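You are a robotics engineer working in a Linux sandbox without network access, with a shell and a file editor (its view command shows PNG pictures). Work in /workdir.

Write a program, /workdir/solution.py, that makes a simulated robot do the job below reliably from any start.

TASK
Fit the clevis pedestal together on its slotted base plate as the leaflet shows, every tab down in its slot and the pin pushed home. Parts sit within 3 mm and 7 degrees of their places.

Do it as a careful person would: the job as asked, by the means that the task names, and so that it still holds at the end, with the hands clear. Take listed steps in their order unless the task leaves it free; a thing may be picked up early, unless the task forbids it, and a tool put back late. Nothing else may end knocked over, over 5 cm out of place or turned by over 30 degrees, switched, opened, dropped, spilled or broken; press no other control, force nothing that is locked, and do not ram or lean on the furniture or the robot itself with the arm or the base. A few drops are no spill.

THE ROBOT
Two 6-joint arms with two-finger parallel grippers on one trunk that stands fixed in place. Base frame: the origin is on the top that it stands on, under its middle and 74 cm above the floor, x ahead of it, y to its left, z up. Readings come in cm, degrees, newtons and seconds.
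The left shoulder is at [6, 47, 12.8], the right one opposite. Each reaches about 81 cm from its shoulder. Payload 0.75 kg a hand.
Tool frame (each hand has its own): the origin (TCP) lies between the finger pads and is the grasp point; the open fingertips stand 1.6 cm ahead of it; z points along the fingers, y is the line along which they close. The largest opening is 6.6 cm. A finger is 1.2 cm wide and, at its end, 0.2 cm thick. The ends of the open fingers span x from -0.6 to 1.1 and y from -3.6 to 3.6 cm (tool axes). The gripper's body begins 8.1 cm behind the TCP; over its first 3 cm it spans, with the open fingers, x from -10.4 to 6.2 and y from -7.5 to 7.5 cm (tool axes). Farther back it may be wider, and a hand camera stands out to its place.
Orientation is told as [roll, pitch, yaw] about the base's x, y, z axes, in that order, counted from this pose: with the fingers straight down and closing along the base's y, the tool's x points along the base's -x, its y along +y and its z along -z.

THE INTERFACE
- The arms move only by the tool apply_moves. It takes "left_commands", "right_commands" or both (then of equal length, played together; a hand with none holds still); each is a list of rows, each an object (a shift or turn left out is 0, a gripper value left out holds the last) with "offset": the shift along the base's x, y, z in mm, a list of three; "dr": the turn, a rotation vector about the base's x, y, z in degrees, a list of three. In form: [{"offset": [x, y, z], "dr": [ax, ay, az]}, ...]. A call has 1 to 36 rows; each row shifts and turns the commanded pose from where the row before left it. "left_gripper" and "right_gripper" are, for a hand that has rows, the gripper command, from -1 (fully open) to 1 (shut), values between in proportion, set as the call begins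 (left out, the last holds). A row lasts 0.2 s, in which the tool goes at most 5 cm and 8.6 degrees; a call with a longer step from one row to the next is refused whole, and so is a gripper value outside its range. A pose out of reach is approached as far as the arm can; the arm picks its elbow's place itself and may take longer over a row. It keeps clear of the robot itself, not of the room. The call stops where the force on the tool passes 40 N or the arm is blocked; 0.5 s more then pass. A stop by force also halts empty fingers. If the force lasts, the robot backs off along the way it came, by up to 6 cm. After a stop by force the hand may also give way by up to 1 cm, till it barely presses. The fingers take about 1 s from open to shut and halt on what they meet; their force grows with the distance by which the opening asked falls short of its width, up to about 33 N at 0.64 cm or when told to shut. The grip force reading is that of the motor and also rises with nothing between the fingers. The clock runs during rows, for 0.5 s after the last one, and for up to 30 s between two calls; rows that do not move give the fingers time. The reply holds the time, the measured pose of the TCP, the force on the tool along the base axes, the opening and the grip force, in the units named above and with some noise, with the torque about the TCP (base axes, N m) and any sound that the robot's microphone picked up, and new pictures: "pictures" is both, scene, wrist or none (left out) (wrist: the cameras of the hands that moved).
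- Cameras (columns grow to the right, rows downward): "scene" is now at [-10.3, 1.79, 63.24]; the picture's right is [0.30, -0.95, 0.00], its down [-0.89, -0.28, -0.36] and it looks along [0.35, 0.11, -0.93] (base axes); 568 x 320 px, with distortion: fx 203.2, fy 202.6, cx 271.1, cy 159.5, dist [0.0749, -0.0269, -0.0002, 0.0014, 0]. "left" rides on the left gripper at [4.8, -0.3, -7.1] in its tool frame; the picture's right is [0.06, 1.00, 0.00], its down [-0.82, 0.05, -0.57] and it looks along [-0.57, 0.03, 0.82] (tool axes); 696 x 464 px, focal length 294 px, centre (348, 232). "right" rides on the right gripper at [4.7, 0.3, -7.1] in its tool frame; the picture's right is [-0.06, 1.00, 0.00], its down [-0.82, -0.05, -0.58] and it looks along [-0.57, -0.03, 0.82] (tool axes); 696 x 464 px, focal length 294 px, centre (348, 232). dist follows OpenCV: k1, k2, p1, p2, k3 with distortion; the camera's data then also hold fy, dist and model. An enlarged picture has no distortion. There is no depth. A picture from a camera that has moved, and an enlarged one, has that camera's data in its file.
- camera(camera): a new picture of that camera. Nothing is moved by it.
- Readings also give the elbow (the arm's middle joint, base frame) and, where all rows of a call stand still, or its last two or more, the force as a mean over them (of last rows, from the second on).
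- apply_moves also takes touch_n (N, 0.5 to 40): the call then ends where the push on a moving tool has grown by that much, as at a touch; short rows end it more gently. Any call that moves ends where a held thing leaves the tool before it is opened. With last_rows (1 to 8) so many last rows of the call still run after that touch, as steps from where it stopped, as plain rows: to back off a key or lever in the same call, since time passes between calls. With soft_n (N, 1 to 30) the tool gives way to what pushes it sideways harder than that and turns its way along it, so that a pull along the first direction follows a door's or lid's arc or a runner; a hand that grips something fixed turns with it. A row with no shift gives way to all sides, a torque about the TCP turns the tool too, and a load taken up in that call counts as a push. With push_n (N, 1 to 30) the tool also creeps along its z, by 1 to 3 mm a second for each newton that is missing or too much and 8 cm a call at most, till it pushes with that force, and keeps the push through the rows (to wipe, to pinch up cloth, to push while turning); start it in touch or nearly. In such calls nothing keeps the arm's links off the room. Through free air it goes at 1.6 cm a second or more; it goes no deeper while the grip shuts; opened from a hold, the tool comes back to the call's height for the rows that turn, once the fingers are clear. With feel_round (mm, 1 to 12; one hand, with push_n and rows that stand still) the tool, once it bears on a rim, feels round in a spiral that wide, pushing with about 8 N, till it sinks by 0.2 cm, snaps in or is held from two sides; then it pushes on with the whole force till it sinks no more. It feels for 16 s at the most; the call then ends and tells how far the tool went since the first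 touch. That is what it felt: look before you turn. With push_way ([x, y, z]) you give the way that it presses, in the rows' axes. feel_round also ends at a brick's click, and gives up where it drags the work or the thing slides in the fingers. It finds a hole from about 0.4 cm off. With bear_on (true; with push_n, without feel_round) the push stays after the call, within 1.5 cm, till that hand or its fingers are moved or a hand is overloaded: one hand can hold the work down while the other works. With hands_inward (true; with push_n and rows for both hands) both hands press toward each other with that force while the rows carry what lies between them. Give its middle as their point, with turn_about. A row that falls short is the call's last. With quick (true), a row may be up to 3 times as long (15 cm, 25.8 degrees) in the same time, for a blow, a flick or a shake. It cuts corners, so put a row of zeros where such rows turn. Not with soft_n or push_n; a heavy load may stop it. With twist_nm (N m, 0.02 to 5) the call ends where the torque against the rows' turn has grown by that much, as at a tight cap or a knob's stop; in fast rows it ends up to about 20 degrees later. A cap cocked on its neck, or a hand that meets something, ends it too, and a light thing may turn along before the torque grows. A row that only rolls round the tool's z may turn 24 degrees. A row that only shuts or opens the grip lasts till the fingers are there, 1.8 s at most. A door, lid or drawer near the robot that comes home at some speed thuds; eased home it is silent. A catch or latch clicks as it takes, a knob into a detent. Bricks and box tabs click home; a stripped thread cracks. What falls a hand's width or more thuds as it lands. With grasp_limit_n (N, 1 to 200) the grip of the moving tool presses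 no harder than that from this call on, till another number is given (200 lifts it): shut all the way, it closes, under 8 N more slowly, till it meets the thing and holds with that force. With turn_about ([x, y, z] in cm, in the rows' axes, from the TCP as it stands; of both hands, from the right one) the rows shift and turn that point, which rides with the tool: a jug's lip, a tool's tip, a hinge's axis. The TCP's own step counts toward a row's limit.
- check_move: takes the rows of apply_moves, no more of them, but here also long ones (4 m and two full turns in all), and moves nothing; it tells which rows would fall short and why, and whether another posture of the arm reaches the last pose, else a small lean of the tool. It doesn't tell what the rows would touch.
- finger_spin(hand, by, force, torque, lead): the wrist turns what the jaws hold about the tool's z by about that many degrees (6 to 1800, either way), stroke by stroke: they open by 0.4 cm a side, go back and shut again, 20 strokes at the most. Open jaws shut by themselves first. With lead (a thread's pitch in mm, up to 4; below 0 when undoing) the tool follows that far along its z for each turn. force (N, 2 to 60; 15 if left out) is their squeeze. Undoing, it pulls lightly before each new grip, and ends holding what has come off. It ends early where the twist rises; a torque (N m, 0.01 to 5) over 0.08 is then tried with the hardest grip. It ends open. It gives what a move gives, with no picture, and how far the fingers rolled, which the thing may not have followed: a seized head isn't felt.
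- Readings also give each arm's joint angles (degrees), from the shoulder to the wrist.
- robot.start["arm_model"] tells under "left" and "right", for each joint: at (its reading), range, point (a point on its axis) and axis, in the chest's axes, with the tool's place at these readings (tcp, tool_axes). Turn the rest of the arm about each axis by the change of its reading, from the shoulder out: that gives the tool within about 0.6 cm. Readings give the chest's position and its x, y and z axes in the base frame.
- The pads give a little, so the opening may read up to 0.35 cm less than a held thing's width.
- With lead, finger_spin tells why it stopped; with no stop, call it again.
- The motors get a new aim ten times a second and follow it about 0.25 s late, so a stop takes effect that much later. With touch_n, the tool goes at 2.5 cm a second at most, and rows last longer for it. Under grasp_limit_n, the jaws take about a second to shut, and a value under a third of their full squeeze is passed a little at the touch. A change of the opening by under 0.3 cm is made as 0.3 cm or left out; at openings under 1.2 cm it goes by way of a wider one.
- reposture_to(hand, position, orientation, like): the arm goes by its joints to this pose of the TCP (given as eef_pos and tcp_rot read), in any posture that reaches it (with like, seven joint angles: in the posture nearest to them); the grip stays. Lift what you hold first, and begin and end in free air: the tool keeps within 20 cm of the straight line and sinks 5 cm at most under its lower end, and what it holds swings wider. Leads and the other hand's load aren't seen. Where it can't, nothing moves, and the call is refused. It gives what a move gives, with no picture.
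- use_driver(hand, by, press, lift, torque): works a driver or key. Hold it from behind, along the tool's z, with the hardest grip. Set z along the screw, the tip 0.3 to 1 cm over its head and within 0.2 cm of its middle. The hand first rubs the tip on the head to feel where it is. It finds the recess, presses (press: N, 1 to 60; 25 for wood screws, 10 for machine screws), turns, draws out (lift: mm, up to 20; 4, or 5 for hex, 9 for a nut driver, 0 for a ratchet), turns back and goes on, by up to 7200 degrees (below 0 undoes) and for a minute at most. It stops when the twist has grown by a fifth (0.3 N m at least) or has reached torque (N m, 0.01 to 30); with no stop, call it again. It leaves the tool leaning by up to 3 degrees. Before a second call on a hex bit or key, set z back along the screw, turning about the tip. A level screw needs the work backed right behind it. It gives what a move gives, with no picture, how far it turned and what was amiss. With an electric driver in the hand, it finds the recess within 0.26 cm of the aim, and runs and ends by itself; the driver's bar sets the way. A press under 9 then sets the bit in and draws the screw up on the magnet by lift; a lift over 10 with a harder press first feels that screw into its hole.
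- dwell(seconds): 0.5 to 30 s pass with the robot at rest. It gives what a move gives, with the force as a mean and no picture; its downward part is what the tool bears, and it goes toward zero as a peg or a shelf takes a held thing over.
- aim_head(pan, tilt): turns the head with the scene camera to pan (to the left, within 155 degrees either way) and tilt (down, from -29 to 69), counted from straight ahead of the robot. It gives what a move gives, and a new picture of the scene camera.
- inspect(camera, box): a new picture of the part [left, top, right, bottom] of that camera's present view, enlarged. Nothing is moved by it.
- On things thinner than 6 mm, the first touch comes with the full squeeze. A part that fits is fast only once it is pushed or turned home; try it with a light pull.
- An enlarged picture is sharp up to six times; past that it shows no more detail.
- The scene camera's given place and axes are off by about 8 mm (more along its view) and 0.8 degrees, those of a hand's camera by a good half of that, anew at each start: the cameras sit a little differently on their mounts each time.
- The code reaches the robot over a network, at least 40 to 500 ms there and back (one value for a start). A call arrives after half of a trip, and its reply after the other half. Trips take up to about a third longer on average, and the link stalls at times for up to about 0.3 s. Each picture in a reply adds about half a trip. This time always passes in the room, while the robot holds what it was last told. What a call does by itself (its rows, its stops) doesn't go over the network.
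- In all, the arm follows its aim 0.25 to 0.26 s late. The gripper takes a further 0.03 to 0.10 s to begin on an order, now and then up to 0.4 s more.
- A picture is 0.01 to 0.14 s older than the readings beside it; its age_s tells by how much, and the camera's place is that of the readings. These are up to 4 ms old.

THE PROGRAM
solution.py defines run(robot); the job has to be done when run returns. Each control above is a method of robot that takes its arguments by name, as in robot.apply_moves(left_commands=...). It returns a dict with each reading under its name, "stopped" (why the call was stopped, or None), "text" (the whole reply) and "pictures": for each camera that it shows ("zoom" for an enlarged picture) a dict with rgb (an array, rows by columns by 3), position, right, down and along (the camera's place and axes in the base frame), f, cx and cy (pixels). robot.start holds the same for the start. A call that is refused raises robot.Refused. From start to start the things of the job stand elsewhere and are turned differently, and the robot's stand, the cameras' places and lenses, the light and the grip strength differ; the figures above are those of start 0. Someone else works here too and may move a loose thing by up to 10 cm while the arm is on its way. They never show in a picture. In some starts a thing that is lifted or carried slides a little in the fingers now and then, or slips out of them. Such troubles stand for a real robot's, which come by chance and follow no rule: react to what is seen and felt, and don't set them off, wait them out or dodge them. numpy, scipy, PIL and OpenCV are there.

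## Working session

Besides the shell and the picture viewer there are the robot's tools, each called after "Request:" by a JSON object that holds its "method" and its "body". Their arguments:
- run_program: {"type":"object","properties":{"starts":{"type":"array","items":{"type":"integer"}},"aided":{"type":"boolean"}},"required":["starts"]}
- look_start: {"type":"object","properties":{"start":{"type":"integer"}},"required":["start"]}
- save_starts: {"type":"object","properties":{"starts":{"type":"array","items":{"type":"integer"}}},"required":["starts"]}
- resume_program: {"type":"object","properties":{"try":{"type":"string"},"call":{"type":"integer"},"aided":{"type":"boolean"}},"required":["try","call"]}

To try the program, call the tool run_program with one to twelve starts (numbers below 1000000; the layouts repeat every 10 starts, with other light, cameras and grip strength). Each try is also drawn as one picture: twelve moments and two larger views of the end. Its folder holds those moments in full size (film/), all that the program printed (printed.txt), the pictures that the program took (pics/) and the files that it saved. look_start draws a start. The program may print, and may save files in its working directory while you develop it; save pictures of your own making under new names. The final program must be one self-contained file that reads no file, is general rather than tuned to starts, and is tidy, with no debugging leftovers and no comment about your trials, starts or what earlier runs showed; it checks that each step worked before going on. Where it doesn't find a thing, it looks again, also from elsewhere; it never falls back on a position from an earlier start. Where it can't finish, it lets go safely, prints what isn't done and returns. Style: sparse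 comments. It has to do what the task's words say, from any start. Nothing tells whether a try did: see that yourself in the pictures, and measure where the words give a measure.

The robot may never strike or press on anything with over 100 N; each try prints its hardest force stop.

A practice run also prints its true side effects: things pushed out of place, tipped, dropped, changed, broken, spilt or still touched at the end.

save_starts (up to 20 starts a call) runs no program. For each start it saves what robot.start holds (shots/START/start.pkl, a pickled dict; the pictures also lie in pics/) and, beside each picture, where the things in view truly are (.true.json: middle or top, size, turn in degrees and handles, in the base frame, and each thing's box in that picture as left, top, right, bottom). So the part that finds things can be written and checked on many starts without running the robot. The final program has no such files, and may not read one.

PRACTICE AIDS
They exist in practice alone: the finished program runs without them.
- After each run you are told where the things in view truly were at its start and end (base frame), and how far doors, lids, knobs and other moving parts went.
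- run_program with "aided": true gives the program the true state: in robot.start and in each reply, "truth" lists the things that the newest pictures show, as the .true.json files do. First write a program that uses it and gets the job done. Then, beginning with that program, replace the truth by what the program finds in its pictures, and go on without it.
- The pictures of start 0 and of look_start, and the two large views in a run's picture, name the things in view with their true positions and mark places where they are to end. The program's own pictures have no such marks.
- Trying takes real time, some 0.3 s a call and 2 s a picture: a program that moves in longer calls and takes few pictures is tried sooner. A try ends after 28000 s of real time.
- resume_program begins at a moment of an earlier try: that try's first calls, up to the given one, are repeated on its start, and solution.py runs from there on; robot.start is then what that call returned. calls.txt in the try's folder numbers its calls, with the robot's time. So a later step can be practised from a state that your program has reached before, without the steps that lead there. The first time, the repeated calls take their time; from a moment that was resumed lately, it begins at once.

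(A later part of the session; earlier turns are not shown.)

```bash
cd /workdir && cat src/d_vision.py src/e_arm.py
```

```text
# ---------------------------------------------------------------- seeing

BINS = 8


def camera_pose(picture):
    axes = np.array([picture['right'], picture['down'], picture['along']]).T
    return pose(np.array(picture['position']) * 10, Rotation.from_matrix(axes).as_matrix())


class View:
    """A picture, its camera and its edges."""

    def __init__(self, picture, name=''):
        self.name, self.q, self.hands, self.rgb = name, None, [], np.ascontiguousarray(picture['rgb'])
        self.f, self.centre = picture['f'], np.array([picture['cx'], picture['cy']]) - 0.5
        self.told = self.T = camera_pose(picture)
        self.size = np.array(self.rgb.shape[1::-1])
        tone = cv2.GaussianBlur(self.rgb.astype(np.float32), (0, 0), 0.7)
        self.gx = cv2.Scharr(tone, cv2.CV_32F, 1, 0, scale=1 / 32)
        self.gy = cv2.Scharr(tone, cv2.CV_32F, 0, 1, scale=1 / 32)
        light = cv2.blur(cv2.cvtColor(tone, cv2.COLOR_RGB2GRAY), (5, 5)) + 60
        self.faint = np.maximum(0.007 * light, 2.7 * np.median(np.linalg.norm(self.gx[::3, ::3], axis=2)))
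        self._distances = None

    @property
    def eye(self):
        return self.T[:3, 3]

    def put(self, T):
        self.hands = [Body(body.shape, T @ inv(self.T) @ body.T) for body in self.hands]
        self.T = T

    def project(self, points):
        p = carry(inv(self.T), points)
        return p[..., :2] / np.maximum(p[..., 2:], 1) * self.f + self.centre

    def on_plane(self, pixel, z):
        pixel = np.asarray(pixel, float)
        ray = np.concatenate([(pixel - self.centre) / self.f, np.ones_like(pixel[..., :1])], -1) @ self.T[:3, :3].T
        return self.eye + ray * (z - self.eye[2]) / ray[..., 2:]

    def distances(self):
        """For each direction of edge, every pixel's distance to the nearest such edge."""
        if self._distances is None:
            add = np.ones((1, 3), np.float32)
            xx, yy, xy = (cv2.transform(a * b, add) for a, b in
                          ((self.gx, self.gx), (self.gy, self.gy), (self.gx, self.gy)))
            angle = 0.5 * np.arctan2(2 * xy, xx - yy)
            shading = cv2.transform(sum(cv2.GaussianBlur(g, (0, 0), 3) ** 2 for g in (self.gx, self.gy)), add)
            strength = (np.hypot(xx - yy, 2 * xy) ** 0.5 - shading ** 0.5).clip(0) * (110 / self.faint)
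            edge = cv2.Canny((strength * np.cos(angle)).astype(np.int16), (strength * np.sin(angle)).astype(np.int16),
                             90, 170, L2gradient=True) > 0
            rows, cols = np.nonzero(edge)
            maps = []
            for k in range(BINS):
                alike = np.abs(wrap(angle[rows, cols] - k * np.pi / BINS, np.pi)) < 0.9 * np.pi / BINS
                clear = np.ones(edge.shape, np.uint8)
                clear[rows[alike], cols[alike]] = 0
                maps.append(cv2.distanceTransform(clear, cv2.DIST_L2, 3))
            self._distances = np.minimum(np.array(maps), 99)
        return self._distances

    def crossings(self, pixels, normals, reach, count=3):
        """Offsets and weights of the clearest edges along each normal."""
        steps = np.arange(-reach - 1, reach + 1.5, 0.5)
        along = normals[:, ::-1] * [-1, 1]
        grid = (pixels[:, None, None] + along[:, None, None] * np.array([-1.0, 0, 1])[:, None, None]
                + normals[:, None, None] * steps[:, None]).astype(np.float32).reshape(len(pixels), -1, 2)
        gx, gy = (cv2.remap(g, grid, None, cv2.INTER_CUBIC).reshape(len(pixels), 3, -1, 3).mean(1)
                  for g in (self.gx, self.gy))
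        nx, ny = normals[:, 0, None, None], normals[:, 1, None, None]
        across = np.linalg.norm(gx * nx + gy * ny, axis=2)
        askew = np.linalg.norm(gx * ny - gy * nx, axis=2)[:, 1:-1]
        a, b, c = across[:, :-2], across[:, 1:-1], across[:, 2:]
        nearby = cv2.dilate(across, np.ones((1, 13), np.uint8))[:, 1:-1]
        height = np.where((b > a) & (b >= c) & (b > 1.5 * askew) & (b > 0.3 * nearby), b, 0)
        offset = steps[1:-1] + 0.25 * (a - c) / np.minimum(a - 2 * b + c, -1e-9) * (height > 0)
        best = np.argsort(-height, axis=1)[:, :count]
        u, v = pixels.clip(0, self.size - 1).astype(int).T
        height = (np.take_along_axis(height, best, 1) / self.faint[v, u, None]) ** 3
        return np.take_along_axis(offset, best, 1), height / (height + 1)


class Trace:
    """The visible edge points of some bodies in one view, and how they move with the bodies."""

    def __init__(self, view, bodies, others, limit=900):
        self.view = view
        parts = []
        for body in bodies:
            p, t, length = body.shape.outline(carry(inv(body.T), view.eye))
            parts.append(np.c_[carry(body.T, p), t @ body.T[:3, :3].T, length])
        rows = np.vstack(parts)
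        pixels = view.project(rows[:, :3])
        ahead = (rows[:, :3] - view.eye) @ view.T[:3, 2] > 15
        rows = rows[ahead & (pixels > 4).all(1) & (pixels < view.size - 5).all(1)]
        for body in [*bodies, *view.hands, *others]:
            if len(rows):
                rows = rows[~body.hides(view.eye, rows[:, :3])]
        if len(rows) > limit:
            rows = rows[np.random.default_rng(0).choice(len(rows), limit, replace=False)]
        self.points, self.tangents = rows[:, :3], rows[:, 3:6]
        along = view.project(self.points + self.tangents * rows[:, 6:]) - view.project(self.points)
        self.weights = np.minimum(np.linalg.norm(along, axis=1) / 4, 1)

    def place(self, move, pivot):
        """Pixels, normals, weights and the pixels' derivatives by a twist about the pivot."""
        view = self.view
        points = carry(move, self.points)
        R = view.T[:3, :3]
        p = (points - view.eye) @ R
        depth = np.maximum(p[:, 2:], 5)
        flat = p[:, :2] / depth
        shift = (R.T[None, :2] - flat[:, :, None] * R[:, 2]) * (view.f / depth)[:, :, None]
        along = np.einsum('nij,nj->ni', shift, self.tangents @ move[:3, :3].T)
        rates = np.concatenate([shift, np.cross((points - pivot)[:, None], shift)], axis=2)
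        return flat * view.f + view.centre, unit(along)[:, ::-1] * [1, -1], self.weights, rates


class Fit:
    """A motion that lays models on their pictures, with the amount of edge that it matches out of their extent."""

    def __init__(self, move, z, cov, amounts=(), extents=()):
        self.move, self.cov, self.amount, self.extent = move, cov, sum(amounts), sum(extents)
        self.share, self.shares = self.amount / (self.extent + 1e-9), np.divide(amounts, extents)
        self.score = self.amount - 0.7 * z @ z
        self.z = z  #D


def guesses(traces, S, pivot, count, rounds=5, crowd=1200):
    """Distinct promising motions, by annealed sampling on the edge distance maps."""
    rng = np.random.default_rng(1)
    data = []
    for trace in traces:
        pixels, normals, weights, rates = trace.place(np.eye(4), pivot)
        pick = rng.permutation(len(pixels))[:200]
        bins = np.round(np.arctan2(normals[pick, 1], normals[pick, 0]) * BINS / np.pi).astype(int) % BINS
        data.append((trace.view, pixels[pick].astype(np.float32), (rates[pick] @ S).astype(np.float32), bins,
                     (weights[pick] * len(pixels) / len(pick)).astype(np.float32)))
    total = sum(d[4].sum() for d in data)
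    metric = sum(np.einsum('nik,nil,n->kl', d[2], d[2], d[4]) for d in data) / total
    gains, ways = np.linalg.eigh(metric)
    gains = np.sqrt(np.maximum(gains, 1e-9))

    def cost(z, cap):
        value = 0.004 * (z ** 2).sum(1)
        for view, pixels, rates, bins, weights in data:
            u, v = ((pixels[:, k] + z.astype(np.float32) @ rates[:, k].T + 0.5).clip(0, view.size[k] - 1)
                    .astype(np.int32) for k in (0, 1))
            found = view.distances().ravel()[(bins * view.size[1] + v) * view.size[0] + u]
            value += np.minimum(found, cap) @ weights / (cap * total)
        return value

    z = rng.normal(size=(2 * crowd, S.shape[1])) * 1.2
    z[0] = 0
    for k, cap in enumerate(np.geomspace(np.clip(0.7 * gains.max(), 3, 14), 2.5, rounds)):
        z = z[np.argsort(cost(z, cap))[:400]]
        seen, kept = z @ ways * gains, []
        free = np.ones(len(z), bool)
        while free.any() and len(kept) < (count if k == rounds - 1 else 24):
            kept.append(int(free.argmax()))
            free &= np.linalg.norm(seen - seen[kept[-1]], axis=1) > 0.6 * cap
        z = z[kept]
        if k < rounds - 1:
            noise = rng.normal(size=(crowd, len(gains))) * np.minimum(0.25 * cap / gains, 0.6) @ ways.T
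            z = np.vstack([z, z[(len(z) * rng.random(crowd) ** 1.5).astype(int)] + noise])
    return list(z)


def polish(traces, S, pivot, z):
    """Robust least squares on the edges near the guess z."""
    for reach, widths in ((5, (2.2, 1.6, 1.2)), (3, (1.0, 0.8, 0.7, 0.6))):
        rates, offsets, strengths, weights = [], [], [], []
        for trace in traces:
            pixels, normals, w, rate = trace.place(motion(S @ z, pivot), pivot + (S @ z)[:3])
            found = trace.view.crossings(pixels, normals, reach)
            rates.append(np.einsum('ni,nij->nj', normals, rate) @ S)
            offsets.append(found[0])
            strengths.append(found[1])
            weights.append(w)
        ends = np.cumsum([len(w) for w in weights])[:-1]
        rates, offsets, strengths, weights = map(np.concatenate, (rates, offsets, strengths, weights))
        step = np.zeros_like(z)
        for width in widths:
            near = strengths * np.exp(-0.5 * ((offsets - (rates @ step)[:, None]) / width) ** 2)
            belief = near / (near.sum(1, keepdims=True) + 0.2) * weights[:, None] * 0.4 / width ** 2
            info = rates.T @ (rates * belief.sum(1)[:, None]) + np.eye(len(z))
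            step = np.linalg.solve(info, rates.T @ (belief * offsets).sum(1) - z)
        z = z + step
    match = weights * (strengths * np.exp(-0.5 * ((offsets - (rates @ step)[:, None]) / 0.9) ** 2)).max(1)
    amounts, extents = ([part.sum() for part in np.split(values, ends)] for values in (match, weights))
    return Fit(motion(S @ z, pivot), z, S @ np.linalg.inv(info) @ S.T, amounts, extents)


def fit(views, bodies, others, S, pivot=None, tries=4, **search):
    """The motion of the bodies, within the spread S, that suits all views best."""
    pivot = bodies[0].at.copy() if pivot is None else pivot
    others = [body for body in others if body not in bodies]
    traces = [t for t in (Trace(view, bodies, others) for view in views) if len(t.points) > 5]
    zero = np.zeros(S.shape[1])
    if not traces:
        return Fit(np.eye(4), zero, S @ S.T)
    starts = [zero] + (guesses(traces, S, pivot, tries, **search) if tries else [])
    return max((polish(traces, S, pivot, z) for z in starts), key=lambda found: found.score)


# ---------------------------------------------------------------- the arms

DOWN = np.diag([-1.0, 1, -1])
WIDEST = 66.0
JOINTS = [0, 1, 3, 4, 5, 6]
STIFFNESS = np.array([57, 160, 175, 52, 120, 8]) * 1000.0
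# By how much each joint sags, and by how much more it trails for friction.
LAG = np.array([[0, -0.95, -0.55, 0, 0, 0], [0.3, 0.6, 0.45, 0.12, 0.14, 0.28]]).T * DEG
LAG_RANGE = np.c_[np.full(6, 2 * DEG), 0.6 * LAG[:, 1]]


class Trouble(Exception):
    pass


class Link:
    """The robot and its newest readings."""

    def __init__(self, robot):
        self.robot, self.readings = robot, robot.start

    def call(self, control, **arguments):
        try:
            reply = getattr(self.robot, control)(**arguments)
        except self.robot.Refused as refusal:
            raise Trouble(f'{control} was refused: {refusal}')
        count(control, reply)  #D
        if 'left_eef_pos' in reply:
            self.readings = reply
        return reply


class Chain:
    """An arm's kinematics."""

    def __init__(self, model, chest):
        self.rest, self.limits = (np.array(model[key])[JOINTS] * DEG for key in ('at', 'range'))
        self.axes, self.points = unit(np.array(model['axis'])[JOINTS]), np.array(model['point'])[JOINTS] * 10 + chest
        self.tool = pose(np.array(model['tcp']) * 10 + chest,
                         Rotation.from_matrix(np.array(model['tool_axes']).T).as_matrix())
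        self.shoulder, elbow, wrist = self.points[[1, 2, 4]]
        self.wrist = carry(inv(self.tool), wrist)
        self.span = norm(elbow - self.shoulder) + norm(wrist - elbow)

    def frames(self, q):
        """The tool's pose, and each joint's axis and a point on it."""
        R, t, axes, points = np.eye(3), np.zeros(3), np.empty((6, 3)), np.empty((6, 3))
        for k, angle in enumerate(q - self.rest):
            axes[k], points[k] = R @ self.axes[k], R @ self.points[k] + t
            R = R @ rot(self.axes[k] * angle)
            t = points[k] - R @ self.points[k]
        return pose(t, R) @ self.tool, axes, points

    def forward(self, q):
        return self.frames(q)[0]

    def twists(self, q, pivot):
        _, axes, points = self.frames(q)
        return np.vstack([np.cross(axes, pivot - points).T, axes.T])

    def inverse(self, T, q):
        for _ in range(40):
            now, axes, points = self.frames(q)
            J = np.vstack([np.cross(axes, now[:3, 3] - points).T / 300, axes.T])
            step = np.linalg.solve(J.T @ J + 1e-7 * np.eye(6), J.T @ (gap(T, now) / [300, 300, 300, 1, 1, 1]))
            size = np.abs(step).max()
            q = q + step * min(1, 0.5 / (size + 1e-12))
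            if size < 1e-5:
                break
        return q

    def forearm(self, T):
        """A frame at the wrist whose z points to the elbow."""
        ray = carry(T, self.wrist) - self.shoulder
        side = unit(np.cross(Z, ray))
        along = unit(np.cross(unit(ray), side) * max(self.span ** 2 - ray @ ray, 0) ** 0.5 - ray)
        return pose(self.shoulder + ray, np.array([np.cross(side, along), side, along]).T)

    def drawn_in(self, T):
        """The pose, moved toward the shoulder on the level if it is too far away."""
        ray = carry(T, self.wrist) - self.shoulder
        excess = norm(ray[:2]) - max((0.975 * self.span) ** 2 - ray[2] ** 2, 0) ** 0.5
        return shifted(T, -unit(ray * [1, 1, 0]) * max(excess, 0))

    def posture(self, T):
        """Joint angles that reach T with room to spare, or None."""
        ray = carry(T, self.wrist) - self.shoulder
        if norm(ray) > 0.985 * self.span or norm(ray[:2]) < 110:
            return None
        q = self.inverse(T, np.array([np.arctan2(ray[1], ray[0]) * self.axes[0, 2], 0.3, 1.5, 0, 1.2, 0]))
        q = wrap(q if wrap(q[4]) > 0 else q * [1, 1, 1, 1, -1, 1] + [0, 0, 0, np.pi, 0, np.pi])
        inside = (q > self.limits[:, 0] + 4 * DEG).all() and (q < self.limits[:, 1] - 4 * DEG).all()
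        regular = q[4] > 15 * DEG and abs(q[3]) < 120 * DEG
        return q if inside and regular and norm(gap(T, self.forward(q))) < 0.01 else None


class Arm:
    """Moves one hand to true poses, allowing for the offsets, the sag and the friction of its joints."""

    def __init__(self, link, name):
        self.link, self.name = link, name
        start = link.robot.start
        self.chain = Chain(start['arm_model'][name], np.array(start['chest position']) * 10)
        self.side = np.sign(self.chain.shoulder[1])
        self.offsets = np.zeros(6)
        self.lose_aim()
        self.lag, self.lag_cov = LAG.copy(), np.tile(np.diag([0.3, 0.15]) ** 2 * DEG ** 2, (6, 1, 1))
        self.opening, self.load, self.hold, self.waiting, self.shunned = WIDEST, None, None, None, []

    def reading(self, key):
        return np.array(self.link.readings[f'{self.name}_{key}'], float)

    def told(self):
        turn = Rotation.from_euler('xyz', self.reading('tcp_rot'), degrees=True).as_matrix()
        return pose(self.reading('eef_pos') * 10, turn @ DOWN)

    def joints(self, told=None):
        return self.chain.inverse(self.told() if told is None else told, self.reading('joint angles')[JOINTS] * DEG)

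    @property
    def T(self):
        return self.chain.forward(self.joints() + self.offsets)

    @property
    def width(self):
        return float(self.reading('width')) * 10

    def reaches(self, T):
        return self.chain.posture(T) is not None

    def allowed(self, T, opening):
        """Whether the robot lets fingers that are so far open come this near to the arm's own foot."""
        inward = (self.chain.shoulder - T[:3, 3]) * [1, 1, 0]
        if norm(inward) > 200:
            return True
        wider = T[:3, 1] * np.sign(T[:3, 1] @ inward) * (opening - self.width) / 2
        T = self.chain.forward(self.chain.posture(T) - self.offsets)
        T = shifted(T, wider + 12 * unit(inward))
        way = [self.aim, pose(T[:3, 3] - 60 * unit(inward) + 120 * Z, T[:3, :3]), T]
        rows = [{'offset': step[:3].tolist(), 'dr': (step[3:] / DEG).tolist()} for step in map(gap, way[1:], way)]
        return 'no clear posture' not in self.link.call('check_move', **{self.name + '_commands': rows})['text']

    def anchor(self):
        """Commands the present pose by the joints, where the commanded pose is not known exactly."""
        if self.adrift:
            aim = shifted(self.told(), 5 * Z)
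            with suppress(Trouble):
                self.link.call('reposture_to', hand=self.name, position=(aim[:3, 3] / 10).tolist(),
                               orientation=self.reading('tcp_rot').tolist())
                self.aim, self.drift, self.adrift = aim, np.zeros(6), False

    def lose_aim(self):
        self.aim, self.drift, self.adrift = self.told(), np.zeros(6), True

    def send(self, aims, **options):
        """Plays the commanded poses, one to a row; tells whether they all ran."""
        rows = []
        for aim in aims:
            step = gap(aim, self.aim)
            count = int(max(norm(step[:3]) / 48, norm(step[3:]) / (8.3 * DEG))) + 1
            rows += [{'offset': (step[:3] / count).tolist(), 'dr': (step[3:] / DEG / count).tolist()}] * count
            self.aim = aim
        options[self.name + '_gripper'] = float(np.clip(1 - 2 * self.opening / WIDEST, -1, 1))
        for first in range(0, len(rows), 36):
            options[self.name + '_commands'] = rows[first:first + 36]
            stopped = self.link.call('apply_moves', **options)['stopped']
            if stopped:
                self.lose_aim()
                raise Trouble(stopped)

    def grip(self, opening, **options):
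        self.opening = opening
        self.send([self.aim], **options)
        self.lag_cov[:, 0, 0] += (0.1 * DEG) ** 2

    def follow(self, path, learn):
        """Leads the joints through the path, each commanded ahead by what it is known to trail."""
        far, aims = min(norm((path[-1] - path[0])[1:5]), 0.5), []
        self.lag += (LAG - self.lag) * far
        for before, q in zip(path, path[1:]):
            self.drift = np.clip(self.drift + (q - before) / (0.02 * DEG), -1, 1)
            aims.append(self.chain.forward(q + self.lag[:, 0] + self.lag[:, 1] * self.drift))
        self.send(aims)
        self.lag_cov += np.diag([0.04 + 0.5 * far, 0.02 + 0.05 * far]) ** 2 * DEG ** 2
        short = (path[-1] - self.joints()).clip(-DEG, DEG)
        for k in np.nonzero((np.abs(self.drift) == 1) & learn & (not self.adrift))[0]:
            h, cov = np.array([1, self.drift[k]]), self.lag_cov[k]
            gain = cov @ h / (h @ cov @ h + ((0.07 + 0.2 * far) * DEG) ** 2)
            self.lag[k] += gain * short[k]
            self.lag_cov[k] = cov - np.outer(gain, h @ cov)
        self.lag = self.lag.clip(LAG - LAG_RANGE, LAG + LAG_RANGE)

    def line(self, q, goal, speed, finish):
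        """Joint angles along a straight line, with steps that begin gently and end at about finish mm."""
        q, end = q + self.offsets, self.chain.posture(goal)
        start = self.chain.forward(q)
        if end is None or norm(gap(goal, start) / [60, 60, 60, 0.3, 0.3, 0.3]) < 1:
            end = self.chain.inverse(goal, q)
        if norm(gap(goal, self.chain.forward(end))) > 0.1:
            raise Trouble(f'a pose is out of the {self.name} arm\'s reach')
        length = max(norm(gap(goal, start)[:3]), 280 * norm(gap(goal, start)[3:]), 200 * np.abs(end - q).max(), 0.01)
        left, step = [0.0], min(finish, speed)
        while left[-1] + step < length:
            left.append(left[-1] + step)
            step = min(1.7 * step, speed, max(0.5 * (length - left[-1]), 8))
        path = []
        for part in 1 - np.array(left[::-1]) / length:
            between = q + (end - q) * part
            T = pose(start[:3, 3] + (goal - start)[:3, 3] * part, self.chain.forward(between)[:3, :3])
            path.append(self.chain.inverse(T, between) - self.offsets)
        return path

    def move(self, *goals, speed=40.0, finish=1.0, learn=True):
        path = [self.joints()]
        for k, goal in enumerate(goals, 1):
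            path += self.line(path[-1], goal, speed, finish if k == len(goals) else 6.0)
        self.follow(path, learn)

    def bear(self, steps, point):
        """Plays rows of a tool pose and the force and torque that the tool is to exert at one of its points."""
        q, aims = self.joints() + self.offsets, []
        for T, wrench in steps:
            q = self.chain.inverse(T, q)
            strain = self.chain.twists(q, carry(T, point)).T @ np.r_[wrench, 0, 0, 0][:6] / STIFFNESS
            aims.append(self.chain.forward(q - self.offsets + self.lag[:, 0] + strain))
        self.drift = np.zeros(6)
        self.send(aims)

    def feel(self, way):
        """Has the robot feel round for the opening on whose rim the load bears."""
        self.link.call('apply_moves', push_n=6, feel_round=3, push_way=way.tolist(),
                       **{self.name + '_commands': [{'offset': [0, 0, 0]}] * 2})
        note('    feel', self.link.readings['text'].split('head pan')[1][20:].strip().replace('\n', ' '))  #D
        self.lose_aim()

    def settle(self, goal, within=0.6, point=(0, 0, 0), tries=4):
        """Corrects until the given point of the tool is that near to its place."""
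        for _ in range(tries):
            T = self.T
            if norm(carry(T, point) - carry(goal, point)) < within and norm(gap(T, goal)[3:]) < 0.7 * within * DEG:
                break
            self.move(goal, speed=3.0, finish=0.5)
```

```bash
cd /workdir && cat src/f_rig.py src/fa_survey.py src/g_bench.py
```

```text
# ---------------------------------------------------------------- the hands and the cameras

FINGER = (block(-2, 7.4, 0, 2.8, 16, 15.9) + block(-22.7, 19.3, 5.5, 27.5, -42, -42.1),
          block(-27, 28, 6, 28, -49, -60) + block(-22.7, 19.3, 6, 28, -42, -81))
FINGER_EDGES = ([(15.14, 19.8, -22), (7.37, 3.6, 16)], [(7.37, 0, 16), (-1.97, 0, 16), (-21.96, 5.43, -40)],
                [(5.74, 4.95, -25), (8.34, 7.28, -41)])
FINGERS = {side: Shape(*(Hull(np.array(piece) * [1, side, 1]) for piece in FINGER)) for side in PAIR}
PALM = Shape(Hull(block(-34, 40, -76, 76, -80, -108)), Hull(block(25, 62, -12, 12, -66, -90)),
             Hull(block(-38, 38, -40, 40, -106, -240)), Hull(block(-114, -30, -24, 24, -104, -152)))
FOREARM = Shape(Hull(block(-40, 40, -40, 40, -30, 200)))


def hand(T, width):
    return [Body(FINGERS[side], T @ pose(Y * side * width / 2)) for side in PAIR] + [Body(PALM, T)]


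class Rig:
    """Keeps track of the base plate, of the joints' offsets and of how the cameras sit on their mounts."""
    PLATE = slice(0, 3)
    MOUNT = {'scene': slice(3, 9), 'left': slice(9, 15), 'right': slice(15, 21)}
    OFFSETS = {'left': slice(21, 27), 'right': slice(27, 33)}

    def __init__(self, link, arms):
        self.link, self.arms = link, {arm.name: arm for arm in arms}
        mount, offsets = np.r_[2.5, 3, 6, [0.35 * DEG] * 3], np.array([0.8, 0.8, 0.8, 2.5, 2.5, 2.5]) * DEG
        sigma = np.r_[0, 0, 0, 5, 5, 10, [0.6 * DEG] * 3, mount, mount, offsets, offsets]
        self.state, self.cov = np.zeros(len(sigma)), np.diag(sigma ** 2)
        self.lenses = dict(link.robot.start['pictures'])
        self.mounts = {arm.name: inv(arm.told()) @ camera_pose(self.lenses[arm.name]) for arm in arms}
        for arm in arms:
            arm.offsets = self.state[self.OFFSETS[arm.name]]

    @property
    def base(self):
        return level(*self.state[:2], PLATE, self.state[2])

    def loosen(self, mm, degrees):
        self.cov[self.PLATE, self.PLATE] += np.diag([mm, mm, degrees * DEG]) ** 2

    def put(self, T):
        """Takes a rough new place for the base plate."""
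        self.state[self.PLATE] = *T[:2, 3], yaw_of(T)
        self.cov[self.PLATE] = self.cov[:, self.PLATE] = 0
        self.loosen(12, 2)

    def seating(self, name):
        return motion(self.state[self.MOUNT[name]], np.zeros(3))

    def camera(self, name, T=None):
        if name == 'scene':
            return camera_pose(self.lenses[name]) @ self.seating(name)
        return (self.arms[name].T if T is None else T) @ self.mounts[name] @ self.seating(name)

    def hands(self):
        return [body for arm in self.arms.values() for body in hand(arm.T, arm.width)]

    def zoom(self, name, middle, width):
        """An enlarged picture; its middle and width are given in focal lengths."""
        lens = self.lenses[name]
        size = np.array(lens['rgb'].shape[1::-1])
        half = size / 2 * np.clip(width * lens['f'] / size[0], 0.14, 1)
        k1, k2 = lens.get('dist', (0, 0))[:2]
        r2 = min(middle @ middle, 1.5)
        middle = (middle * (1 + k1 * r2 + k2 * r2 ** 2) * lens['f'] + [lens['cx'], lens['cy']]).clip(half, size - half)
        corners = np.r_[middle - half, middle + half].round().astype(int).tolist()
        return self.link.call('inspect', camera=name, box=corners)['pictures']['zoom']

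    def panorama(self, f=1000.0):
        """The table before the robot in one view, put together from enlarged pictures."""
        self.lenses['scene'] = self.link.call('aim_head', pan=0, tilt=69)['pictures']['scene']
        p = carry(inv(self.camera('scene')), block(-40, 440, -460, 500, 0, 0))
        low, high = (p[:, :2] / p[:, 2:]).min(0), (p[:, :2] / p[:, 2:]).max(0)
        size, centre = tuple(((high - low) * f).astype(int)), -low * f
        total = 0
        for part in product((1 / 8, 3 / 8, 5 / 8, 7 / 8), (1 / 6, 3 / 6, 5 / 6)):
            tile = self.zoom('scene', low + (high - low) * part, 0.33 * (high - low)[0])
            rows, cols = (np.bartlett(n + 2)[1:-1] ** 3 for n in tile['rgb'].shape[:2])
            layers = np.dstack([tile['rgb'], np.ones(tile['rgb'].shape[:2])]) * np.outer(rows, cols)[..., None]
            scale = f / tile['f']
            shift = centre - 0.5 - scale * (np.array([tile['cx'], tile['cy']]) - 0.5)
            total += cv2.warpAffine(layers.astype(np.float32), np.c_[scale * np.eye(2), shift], size)
        rgb = (total[..., :3] / np.maximum(total[..., 3:], 1e-30)).round().astype(np.uint8)
        view = View(dict(tile, rgb=rgb, f=f, cx=centre[0], cy=centre[1]), 'scene')
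        view.T, view.hands = self.placed(view), self.hands()
        return view

    def view(self, name, around=None, span=None):
        """A new picture, enlarged so that it is span wide at the given point."""
        if around is None:
            picture = self.link.call('camera', camera=name)['pictures'][name]
        else:
            p = carry(inv(self.camera(name)), around)
            picture = self.zoom(name, p[:2] / max(p[2], 20), span / max(p[2], 20))
        view = View(picture, name)
        if name != 'scene':
            view.q = self.arms[name].joints(view.told @ inv(self.mounts[name]))
        view.T, view.hands = self.placed(view), self.hands()
        return view

    def placed(self, view):
        return view.told @ self.seating('scene') if view.name == 'scene' else self.camera(view.name, self.tool(view))

    def tool(self, view):
        arm = self.arms[view.name]
        return arm.chain.forward(view.q + arm.offsets)

    def sight_fingers(self, arm):
        """Finds the camera's place on the hand from where the open fingers show."""
        view = self.view(arm.name)
        view.T, view.hands = self.mounts[arm.name], []
        edges = Shape(*(Wire((np.array(line) + Y * arm.width / 2) * [1, side, 1])
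                        for line in FINGER_EDGES for side in PAIR))
        found = fit([view], [Body(edges, np.eye(4))], [], spread((2.5, 3, 6), 0.35, view.T), view.eye)
        if found.share > 0.7:
            mount, back = self.MOUNT[arm.name], np.kron(np.eye(2), view.T[:3, :3].T)
            self.state[mount] = gap(inv(view.T) @ inv(found.move) @ view.T, np.eye(4))
            self.cov[mount, mount] = back @ found.cov @ back.T + np.diag([0.4, 0.4, 1.0, *[0.15 * DEG] * 3]) ** 2
        return found.share > 0.7

    def rates(self, view, pivot):
        """How the base plate seems to move in this view with each of the unknowns."""
        def twists(T):
            R = T[:3, :3]
            return np.block([[R, np.cross(R.T, pivot - T[:3, 3]).T], [0 * R, R]])

        H = np.zeros((6, len(self.state)))
        H[:, self.PLATE] = twists(pose(self.base[:3, 3]))[:, [0, 1, 5]]
        H[:, self.MOUNT[view.name]] = -twists(view.T)
        if view.name != 'scene':
            arm = self.arms[view.name]
            H[:, self.OFFSETS[view.name]] = -arm.chain.twists(view.q + arm.offsets, pivot)
        return H

    def register(self, views, built, others):
        """Lays what is built on each view and learns from that; gives the views that suit, their cameras put right."""
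        good = []
        for view in views:
            base = self.base
            view.put(self.placed(view))
            pivot, H = base[:3, 3], self.rates(view, base[:3, 3])
            prior = H @ self.cov @ H.T + np.diag([0.4] * 3 + [0.1 * DEG] * 3) ** 2
            found = fit([view], [Body(body.shape, base @ body.T) for body in built], others,
                        np.linalg.cholesky(prior), pivot, crowd=2000, rounds=6)
            note('   register', view.name, '%.2f %.0f' % (found.share, found.amount), found.z)  #D
            if found.share < 0.42 or found.amount < 60:
                continue
            gain = self.cov @ H.T @ np.linalg.inv(prior)
            self.state += gain @ gap(found.move @ base, base)
            self.cov -= gain @ (prior - found.cov) @ gain.T
            if view.name != 'scene':
                offsets = self.OFFSETS[view.name]
                self.cov[offsets, offsets] += np.eye(6) * (0.03 * DEG) ** 2
            good.append((view, inv(found.move @ base) @ view.T))
        for view, T in good:
            view.put(self.base @ T)
        return [view for view, _ in good]


# ---------------------------------------------------------------- finding things

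HUES = ((TABLE, 0, 0), (STEEL, 0.24, 0.22), (STEEL, 0.33, 0.1), (STEEL, 0.16, 0.14), (WOOD, 0.47, -0.11),
        (WOOD, 0.3, -0.15), (BRASS, 0.44, -0.49))


def attitudes(kind, tilted):
    """The ways in which a part may be turned: as it rests on the level, or tilted anyhow."""
    k = np.arange(260) + 0.5
    tilts = Rotation.from_euler('zx', np.c_[k * 2.39996, np.arccos(1 - k / 130)]).as_matrix() if tilted else kind.rests
    found, ups, turns = [], [], kind.turns[:, :3, :3]
    for R in tilts:
        if not any((turns @ R[2] @ up).max() > np.cos(9 * DEG) for up in ups):
            ups.append(R[2])
            alike = (turns @ R[2] @ R[2] > 0.999).sum()
            count = int(np.ceil(kind.shape.radius * (1.0 if tilted else 2.0) / alike))
            found += [spin @ R for spin in spun(Z, count * alike)[:count]]
    return np.array(found)


def sweep(view, shape, turns, heights, pixels, cap):
    """Scores and poses of the shape's best attitudes with its middle at one of some neighbouring pixels."""
    rows, mean = shape.rows[::-(-len(shape.rows) // 1500) | 1], pixels.mean(0)
    middles = view.on_plane(mean[None], heights[:, None])
    eyes = np.einsum('kij,ki->kj', turns, view.eye - middles) + shape.middle
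    a, b = (eyes @ rows[:, k:k + 3].T > (rows[:, :3] * rows[:, k:k + 3]).sum(1) for k in (6, 9))
    run = np.cumsum(np.choose(rows[:, 13].astype(int), [a | b, a & b, a ^ b]) * rows[:, 12], axis=1)
    marks = (np.arange(len(turns))[:, None] + (np.arange(90) + 0.5) / 90).ravel()
    picks = np.searchsorted((run / run[:, -1:] + np.arange(len(turns))[:, None]).ravel(), marks) % len(rows)
    rows = rows[picks].reshape(len(turns), 90, -1)
    seen = ~Body(shape, np.eye(4)).hides(np.repeat(eyes, 90, 0), rows[..., :3].reshape(-1, 3)).reshape(-1, 90)
    points = (rows[..., :3] - shape.middle) @ turns.transpose(0, 2, 1) + middles[:, None]
    at = view.project(points)
    along = view.project(points + rows[..., 3:6] @ turns.transpose(0, 2, 1)) - at
    weights = (seen * np.linalg.norm(along, axis=2) * run[:, -1:] / 90).astype(np.float32)
    bins = np.round(np.arctan2(along[..., 0], -along[..., 1]) * BINS / np.pi).astype(int) % BINS
    stride = np.array([1, view.size[0]])
    cells = (np.round(at - mean).astype(int) @ stride + bins * view.size.prod()).astype(np.int32)
    found = view.distances().take(cells[..., None] + (pixels @ stride).astype(np.int32), mode='clip')
    scores = (weights[:, None] @ (0.62 - np.minimum(found, cap) / cap))[:, 0] / weights.sum(1, keepdims=True) ** 0.5
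    return [(scores[k].max(), pose(view.on_plane(pixels[scores[k].argmax()], heights[k]), turns[k]) @ pose(-shape.middle))
            for k in np.argsort(-scores.max(1))[:8]]


class Survey:
    """What a view of the whole table shows, by colours and by edges."""
    STEP = 2

    def __init__(self, view):
        self.view = view
        tone = np.log(cv2.GaussianBlur(view.rgb.astype(np.float32), (0, 0), 1.2)[::self.STEP, ::self.STEP] + 12)
        chroma = tone[..., ::2] - tone[..., 1:2]
        green = chroma.sum(2) < np.percentile(chroma.sum(2), 50)
        chroma -= np.median(chroma[green], axis=0)
        hues = np.array(HUES)
        self.hue = hues[np.linalg.norm(chroma[..., None, :] - hues[:, 1:], axis=3).argmin(2), 0].astype(np.uint8)
        self.corners = cv2.convexHull(cv2.findNonZero(self.grown(self.hue == TABLE, -3).astype(np.uint8)))
        self.table = cv2.fillConvexPoly(np.zeros_like(self.hue), self.corners, 1) > 0

    def outline(self):
        return self.view.on_plane(self.corners[:, 0] * self.STEP, 0)[:, :2].astype(np.float32)

    @staticmethod
    def grown(mask, by):
        disc = cv2.getStructuringElement(cv2.MORPH_ELLIPSE, (2 * abs(by) + 1,) * 2)
        return (cv2.dilate if by > 0 else cv2.erode)(mask.astype(np.uint8), disc) > 0

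    def covered(self, *bodies):
        mask = np.zeros(self.hue.shape, bool)
        for body in bodies:
            at = self.view.project(body.cloud) / self.STEP
            (u0, v0), (u1, v1) = np.clip([at.min(0) - 2, at.max(0) + 3], 0, mask.shape[::-1]).astype(int)
            v, u = np.mgrid[v0:v1, u0:u1].reshape(2, -1)
            if len(u):
                mask[v, u] |= body.hides(self.view.eye, self.view.on_plane(np.c_[u, v] * self.STEP, -30))
        return mask

    def boards(self):
        count, labels, stats, _ = cv2.connectedComponentsWithStats(self.grown(self.hue == WOOD, -1).astype(np.uint8))
        found = []
        for k in range(1, count):
            if stats[k, 4] > 1200:
                points = self.view.on_plane(np.argwhere(labels == k)[:, ::-1] * self.STEP, PLATE)[:, :2]
                corners = cv2.boxPoints(cv2.minAreaRect(points.astype(np.float32)))
                found.append(Body(Shape(Prism([corners], 0, PLATE, step=3)), np.eye(4)))
        return found

    def leads(self, kind, spots, raised, tilted, count):
        """Rough poses of such a part with its middle on the spots."""
        pixels, turns, found = np.argwhere(spots), attitudes(kind, tilted), []
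        pixels = pixels[(pixels % 2 == 0).all(1) if tilted else pixels.sum(1) % 2 == 0]
        low, high = (kind.heights(turns, up) for up in (False, True))
        patches = pixels // 36 @ [1000, 1]
        for patch in np.unique(patches):
            v, u = pixels[patches == patch].T
            found += sweep(self.view, kind.shape, turns, high if raised[v, u].mean() > 0.5 else low,
                           np.c_[u, v] * self.STEP, 7 if tilted else 4.5)
        parts = []
        for _, T in sorted(found, key=lambda lead: -lead[0]):
            if len(parts) < count and all(misfit(kind, T, part.T) > 7 for part in parts):
                parts.append(Part(kind, T))
        return parts

    def refine(self, part, known, floors, tilted):
        """Lays a roughly placed part on the picture; gives its merit and the pixels that it covers."""
        kind, guess = part.kind, carry(part.T, part.shape.middle)
        racked = any(over(body, guess) for body in floors)
        middle = self.view.on_plane(self.view.project(guess), kind.heights(part.T[None, :3, :3], racked))
        part.T = shifted(part.T, middle - guess)
        ray = np.r_[unit(middle - self.view.eye) * (8 if tilted else 0.7), 0, 0, 0]
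        for mm, degrees in ((3, 6), (1, 2)) if tilted else ((2, (0.3, 0.3, 3)), (0.5, (0.3, 0.3, 1))):
            rack = [Body(kind.rack, part.T)] if racked and kind.rack and part.T[2, 2] > 0.99 else []
            match = fit([self.view], [part], known + rack, np.c_[spread((mm, mm, 0), degrees), ray], middle,
                        tries=int(mm > 1), crowd=150, rounds=2)
            part.T = match.move @ part.T
            if match.share < 0.4:
                return 0, None
        mask = self.covered(part)
        pure = np.isin(self.hue[mask], kind.hues).sum() / (mask.sum() + 1)
        part.note = (match.share, match.amount, pure)  #D
        return match.amount * (1 - 0.45 / match.share) * (pure > 0.6), mask

    def find(self, wanted, known, floors, tilted=False, near=None):
        """The wanted kinds of part, among what the known bodies leave unexplained or where near says."""
        free = self.grown(self.table, 4) & (~self.grown(self.covered(*known), 3) if near is None else near)
        raised, options = self.covered(*floors), []
        for kind in dict.fromkeys(wanted):
            own, fitting = (self.grown(free & np.isin(self.hue, hues), -1) for hues in (kind.hues[:1], kind.hues))
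            spots = self.grown(own, 8) & self.grown(self.grown(fitting, 7), -6) & self.grown(self.table, -2)
            if kind.hues[0] == WOOD and near is None:
                spots &= ~raised
            for part in self.leads(kind, spots, raised, tilted, 40 if tilted else 6 + 4 * wanted.count(kind)):
                merit, mask = self.refine(part, known, floors, tilted)
                options += [(merit, part, mask)] * bool(merit > 4)
        found, taken = [], np.zeros_like(free)
        for _, part, mask in sorted(options, key=lambda option: -option[0]):
            if taken[mask].mean() < 0.3 and sum(p.kind is part.kind for p in found) < wanted.count(part.kind):
                found.append(part)
                taken |= mask
        return found


# ---------------------------------------------------------------- moving about the bench


def facing(p, yaw, lean=0.0):
    """A tool pose whose camera looks along the yaw, with the fingers leaning that way; in degrees."""
    return pose(p, rot(Z * yaw * DEG) @ rot(-Y * lean * DEG) @ DOWN)


def bearing(v):
    return np.arctan2(v[1], v[0]) / DEG


def pillar(x, y, r, top):
    return Hull([(a, b, z) for a, b in circle(x, y, r, 12) for z in (0, top)])


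class Bench:
    """What stands where, and how the hands get about without touching it."""

    def __init__(self, robot):
        self.link = Link(robot)
        self.arms = [Arm(self.link, name) for name in ('left', 'right')]
        self.rig = Rig(self.link, self.arms)
        self.built = [Part(PLINTH, np.eye(4))]
        self.loose, self.boards, self.racks, self.outline = [], [], [], None
        mast = Hull(block(-22, 22, -22, 22, 100, 101) + block(-88, -44, -20, 20, 380, 381))
        feet = [pillar(*arm.chain.shoulder[:2], r, top) for arm in self.arms for r, top in ((104, 20), (58, 170))]
        self.trunk = Body(Shape(pillar(0, 0, 50, 52), Hull(block(-36, 36, -36, 36, 52, 105)), mast, *feet), np.eye(4))

    def other(self, arm):
        return self.arms[arm is self.arms[0]]

    def holder(self, part):
        return next((arm for arm in self.arms if arm.load is part), None)

    def assembly(self):
        return [Body(body.shape, self.rig.base @ body.T) for body in self.built]

    def things(self):
        return self.assembly() + self.loose + self.boards + self.racks

    def obstacles(self, *but):
        return np.vstack([body.cloud for body in self.things() + [self.trunk] if body not in but])

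    def clearings(self, *but):
        """A few places between the arms where the table is barest."""
        spots = np.array(list(product(range(60, 400, 15), range(-240, 241, 15))), float)
        inside = [cv2.pointPolygonTest(self.outline, tuple(spot), True) for spot in spots]
        bare = np.min([cKDTree(self.obstacles(*but)[:, :2]).query(spots)[0], np.array(inside) - 25,
                       np.linalg.norm(spots, axis=1) - 130], axis=0)
        merit, found = np.minimum(bare, 70) - 0.05 * np.abs(spots[:, 1]), []
        for _ in range(5):
            found.append(spots[merit.argmax()])
            merit[np.linalg.norm(spots - found[-1], axis=1) < 70] = -np.inf
        return found

    @staticmethod
    def bulk(arm, T, width=None):
        """The hand and its load as hulls."""
        load = [Body(arm.load.shape.envelope, T @ arm.hold)] if arm.load else []
        return hand(T, max(arm.width, arm.opening) if width is None else width) + load

    @staticmethod
    def room(hulls, points):
        """The hulls' distance from the points, from the table and from the leaflet behind the trunk."""
        corners = np.vstack([carry(body.T, solid.hull.points) for body in hulls for solid in body.shape.solids])
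        low, high = corners.min(0), corners.max(0)
        near = points[((points > low - 40) & (points < high + 40)).all(1)]
        return min(clearance(hulls, near), low[2], low[0] + 85, 40)

    @staticmethod
    def apart(hulls, others):
        return clearance(hulls, np.vstack([body.cloud for body in others]))

    @staticmethod
    def between(arm, start, goal):
        """The poses that the tool passes on a straight move."""
        a, b = (arm.chain.inverse(T, arm.joints()) if (q := arm.chain.posture(T)) is None else q for T in (start, goal))
        for part in np.linspace(0, 1, int(norm(gap(goal, start) * [1, 1, 1, 150, 150, 150]) / 20) + 2):
            yield pose((start + (goal - start) * part)[:3, 3], arm.chain.forward(a + (b - a) * part)[:3, :3])

    def limb(self, arm, T, width=None):
        return self.bulk(arm, T, width) + [Body(FOREARM, arm.chain.forearm(T))]

    def detour(self, arm, start, goal, points):
        """A stopover, if there is one, that spares carrying the load over high things."""
        a, b = (carry(T @ arm.hold, arm.load.shape.middle)[:2] for T in (start, goal))
        spots = (a + b) / 2 + np.array(list(product(range(-120, 121, 20), repeat=2)))
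        high, cost = cKDTree(points[points[:, 2] > 30, :2]), 0
        for end in (a, b):
            near = high.query(end + (spots - end) * np.linspace(0, 1, 20)[:, None, None])[0]
            cost = cost + np.linalg.norm(spots - end, axis=1) * (1 + 8 * (1 - near / 35).clip(0).mean(0))
        straight = list(self.between(arm, start, goal))
        for k in np.argsort(cost)[:(cost < 0.8 * cost[len(cost) // 2] - 40).sum()]:
            T = straight[int((len(straight) - 1) * norm(spots[k] - a) / (norm(spots[k] - a) + norm(spots[k] - b)))]
            T = shifted(T, np.r_[spots[k] - carry(T @ arm.hold, arm.load.shape.middle)[:2], 0])
            if (cv2.pointPolygonTest(self.outline, tuple(spots[k]), True) > 60 and arm.reaches(T)
                    and self.room(self.bulk(arm, shifted(T, 25 * Z)), points) > 14):
                return [[T]]
        return []

    def ways(self, arm, start, goal, points):
        """Ways up, across and down, the low ones first: straight, or swinging wide of the trunk and the other arm."""
        vias = [(0, via) for via in (self.detour(arm, start, goal, points) if arm.load else []) + [[]]]
        for x, y in ((150, 0), (200, 0), (260, 0), (200, 120)):
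            a, b = (shifted(T, X * max(x - T[0, 3], 0) + Y * arm.side * y) for T in (start, goal))
            vias += [(36, [pose(a[:3, 3], b[:3, :3])]), (36, [pose(b[:3, 3], a[:3, :3])]), (36, [a, b])]
        for rise, (handicap, via) in product(range(0, 230, 12), vias):
            way, height = [start], min(start[2, 3], goal[2, 3]) + rise - handicap
            for T in (start, *via, goal):
                T = arm.chain.drawn_in(shifted(T, Z * max(0, height - T[2, 3])))
                way += [T] * (min(norm(gap(T, end)) for end in (way[-1], goal)) > 0.01)
            if rise >= handicap:
                yield way + [goal]

    def route(self, arm, goal, margin):
        """The first way that is clear of the things on the table and of the other arm, or None."""
        other, start = self.other(arm), arm.T
        points, known = self.obstacles(arm.load, other.load), {}
        standing = np.vstack([body.cloud for body in self.limb(other, other.T)])

        def rooms(T):
            if T.tobytes() not in known:
                limb = self.limb(arm, T)
                known[T.tobytes()] = np.array([self.room(limb[:-1], points), self.room(limb, standing)])
            return known[T.tobytes()]

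        def clear(a, b):
            ends = [rooms(T) - 3 for T in (a, b) if T is start or T is goal]
            least = np.min([(margin, margin), *ends], axis=0)
            least[0] = min(least[0], 3) if ends and norm((a - b)[:2, 3]) < 0.5 * abs((a - b)[2, 3]) else margin
            return all((rooms(T) > least).all() for T in self.between(arm, a, b))

        for way in self.ways(arm, start, goal, points) if rooms(goal)[1] > 0 else ():
            legs = sorted(zip(way, way[1:]), key=lambda leg: -norm(gap(*leg)))
            if all(rooms(T).min() > margin and arm.reaches(T) for T in way[1:-1]) and all(clear(*leg) for leg in legs):
                return way[1:]
        return None

    def travel(self, arm, goal, finish=2.0):
        if norm(gap(goal, arm.T) / [4, 4, 4, 0.03, 0.03, 0.03]) < 1:
            return
        arm.anchor()
        other, way = self.other(arm), self.route(arm, goal, 14)
        if way is None and not other.load and (retreat := self.route(other, self.rest(other), 8)):
            note('    retreat', other.name)  #D
            other.move(*retreat, finish=6)
            way = self.route(arm, goal, 14)
        way = way or self.route(arm, goal, 4)
        if way is None:
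            arm.shunned.append(goal)
            raise Trouble(f'no clear way for the {arm.name} hand')
        note('    way', arm.name, *(T[:3, 3].round() for T in way))  #D
        arm.move(*way, speed=28 if arm.load else 42, finish=finish)

    @staticmethod
    def rest(arm):
        return arm.waiting if arm.load else facing((300, 300 * arm.side, 190), -40 * arm.side)

    def park(self):
        for arm in sorted(self.arms, key=lambda arm: bool(arm.load)):
            if norm(gap(arm.T, self.rest(arm))) > 15:
                self.travel(arm, self.rest(arm), finish=6)

    def aimed(self, arm, target, yaw, lean, distance):
        """The tool pose whose camera has the target that far ahead, between the open fingers."""
        T = facing((0, 0, 0), yaw, lean)
        return shifted(T, target - carry(self.rig.camera(arm.name, T), np.array([0, -0.2, 1]) * distance))

    def lookout(self, arm, body, poses, width):
        """A pose from which this hand sees the body well and is clear of the other arm at all those poses."""
        other, target, now = self.other(arm), body.cloud.mean(0), arm.T
        points = self.obstacles(other.load)
        busy = [piece for T in poses for piece in self.limb(other, T, width)] + [body]
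        busy = thinned(np.vstack([piece.cloud for piece in busy]), 8)
        cover = self.assembly() + hand(poses[0], width) + [self.trunk] + [p for p in self.loose if p.at[2] < 60]

        def free(T, margin):
            limb = self.limb(arm, T, WIDEST)
            return self.room(limb, busy) > margin and self.room(limb[:-1], points) > margin - 5 and arm.reaches(T)

        def merit(T):
            camera, seen = self.rig.camera(arm.name, T), thinned(body.cloud, 5)
            seen = seen[~np.any([thing.hides(camera[:3, 3], seen) for thing in cover], axis=0)]
            ray, area = carry(inv(camera), target), len(thinned(seen @ camera[:3, :2], 6))
            return (unit(ray)[2] > 0.9) * area ** 0.5 / (norm(ray) + 250 + 0.1 * norm(gap(T, now)[:3]))

        options = [(1.2 * merit(now), now)] if free(now, 15) else []
        for yaw, lean in product(bearing(target - arm.chain.shoulder) + np.arange(-60, 61, 20), (20, 32, 44)):
            for T in (self.aimed(arm, target, yaw, lean, distance) for distance in range(170, 330, 25)):
                if free(T, 25):
                    options.append((merit(T), T))
                    break
        return max(options, key=lambda option: option[0], default=(0, self.rest(arm)))[1]
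```

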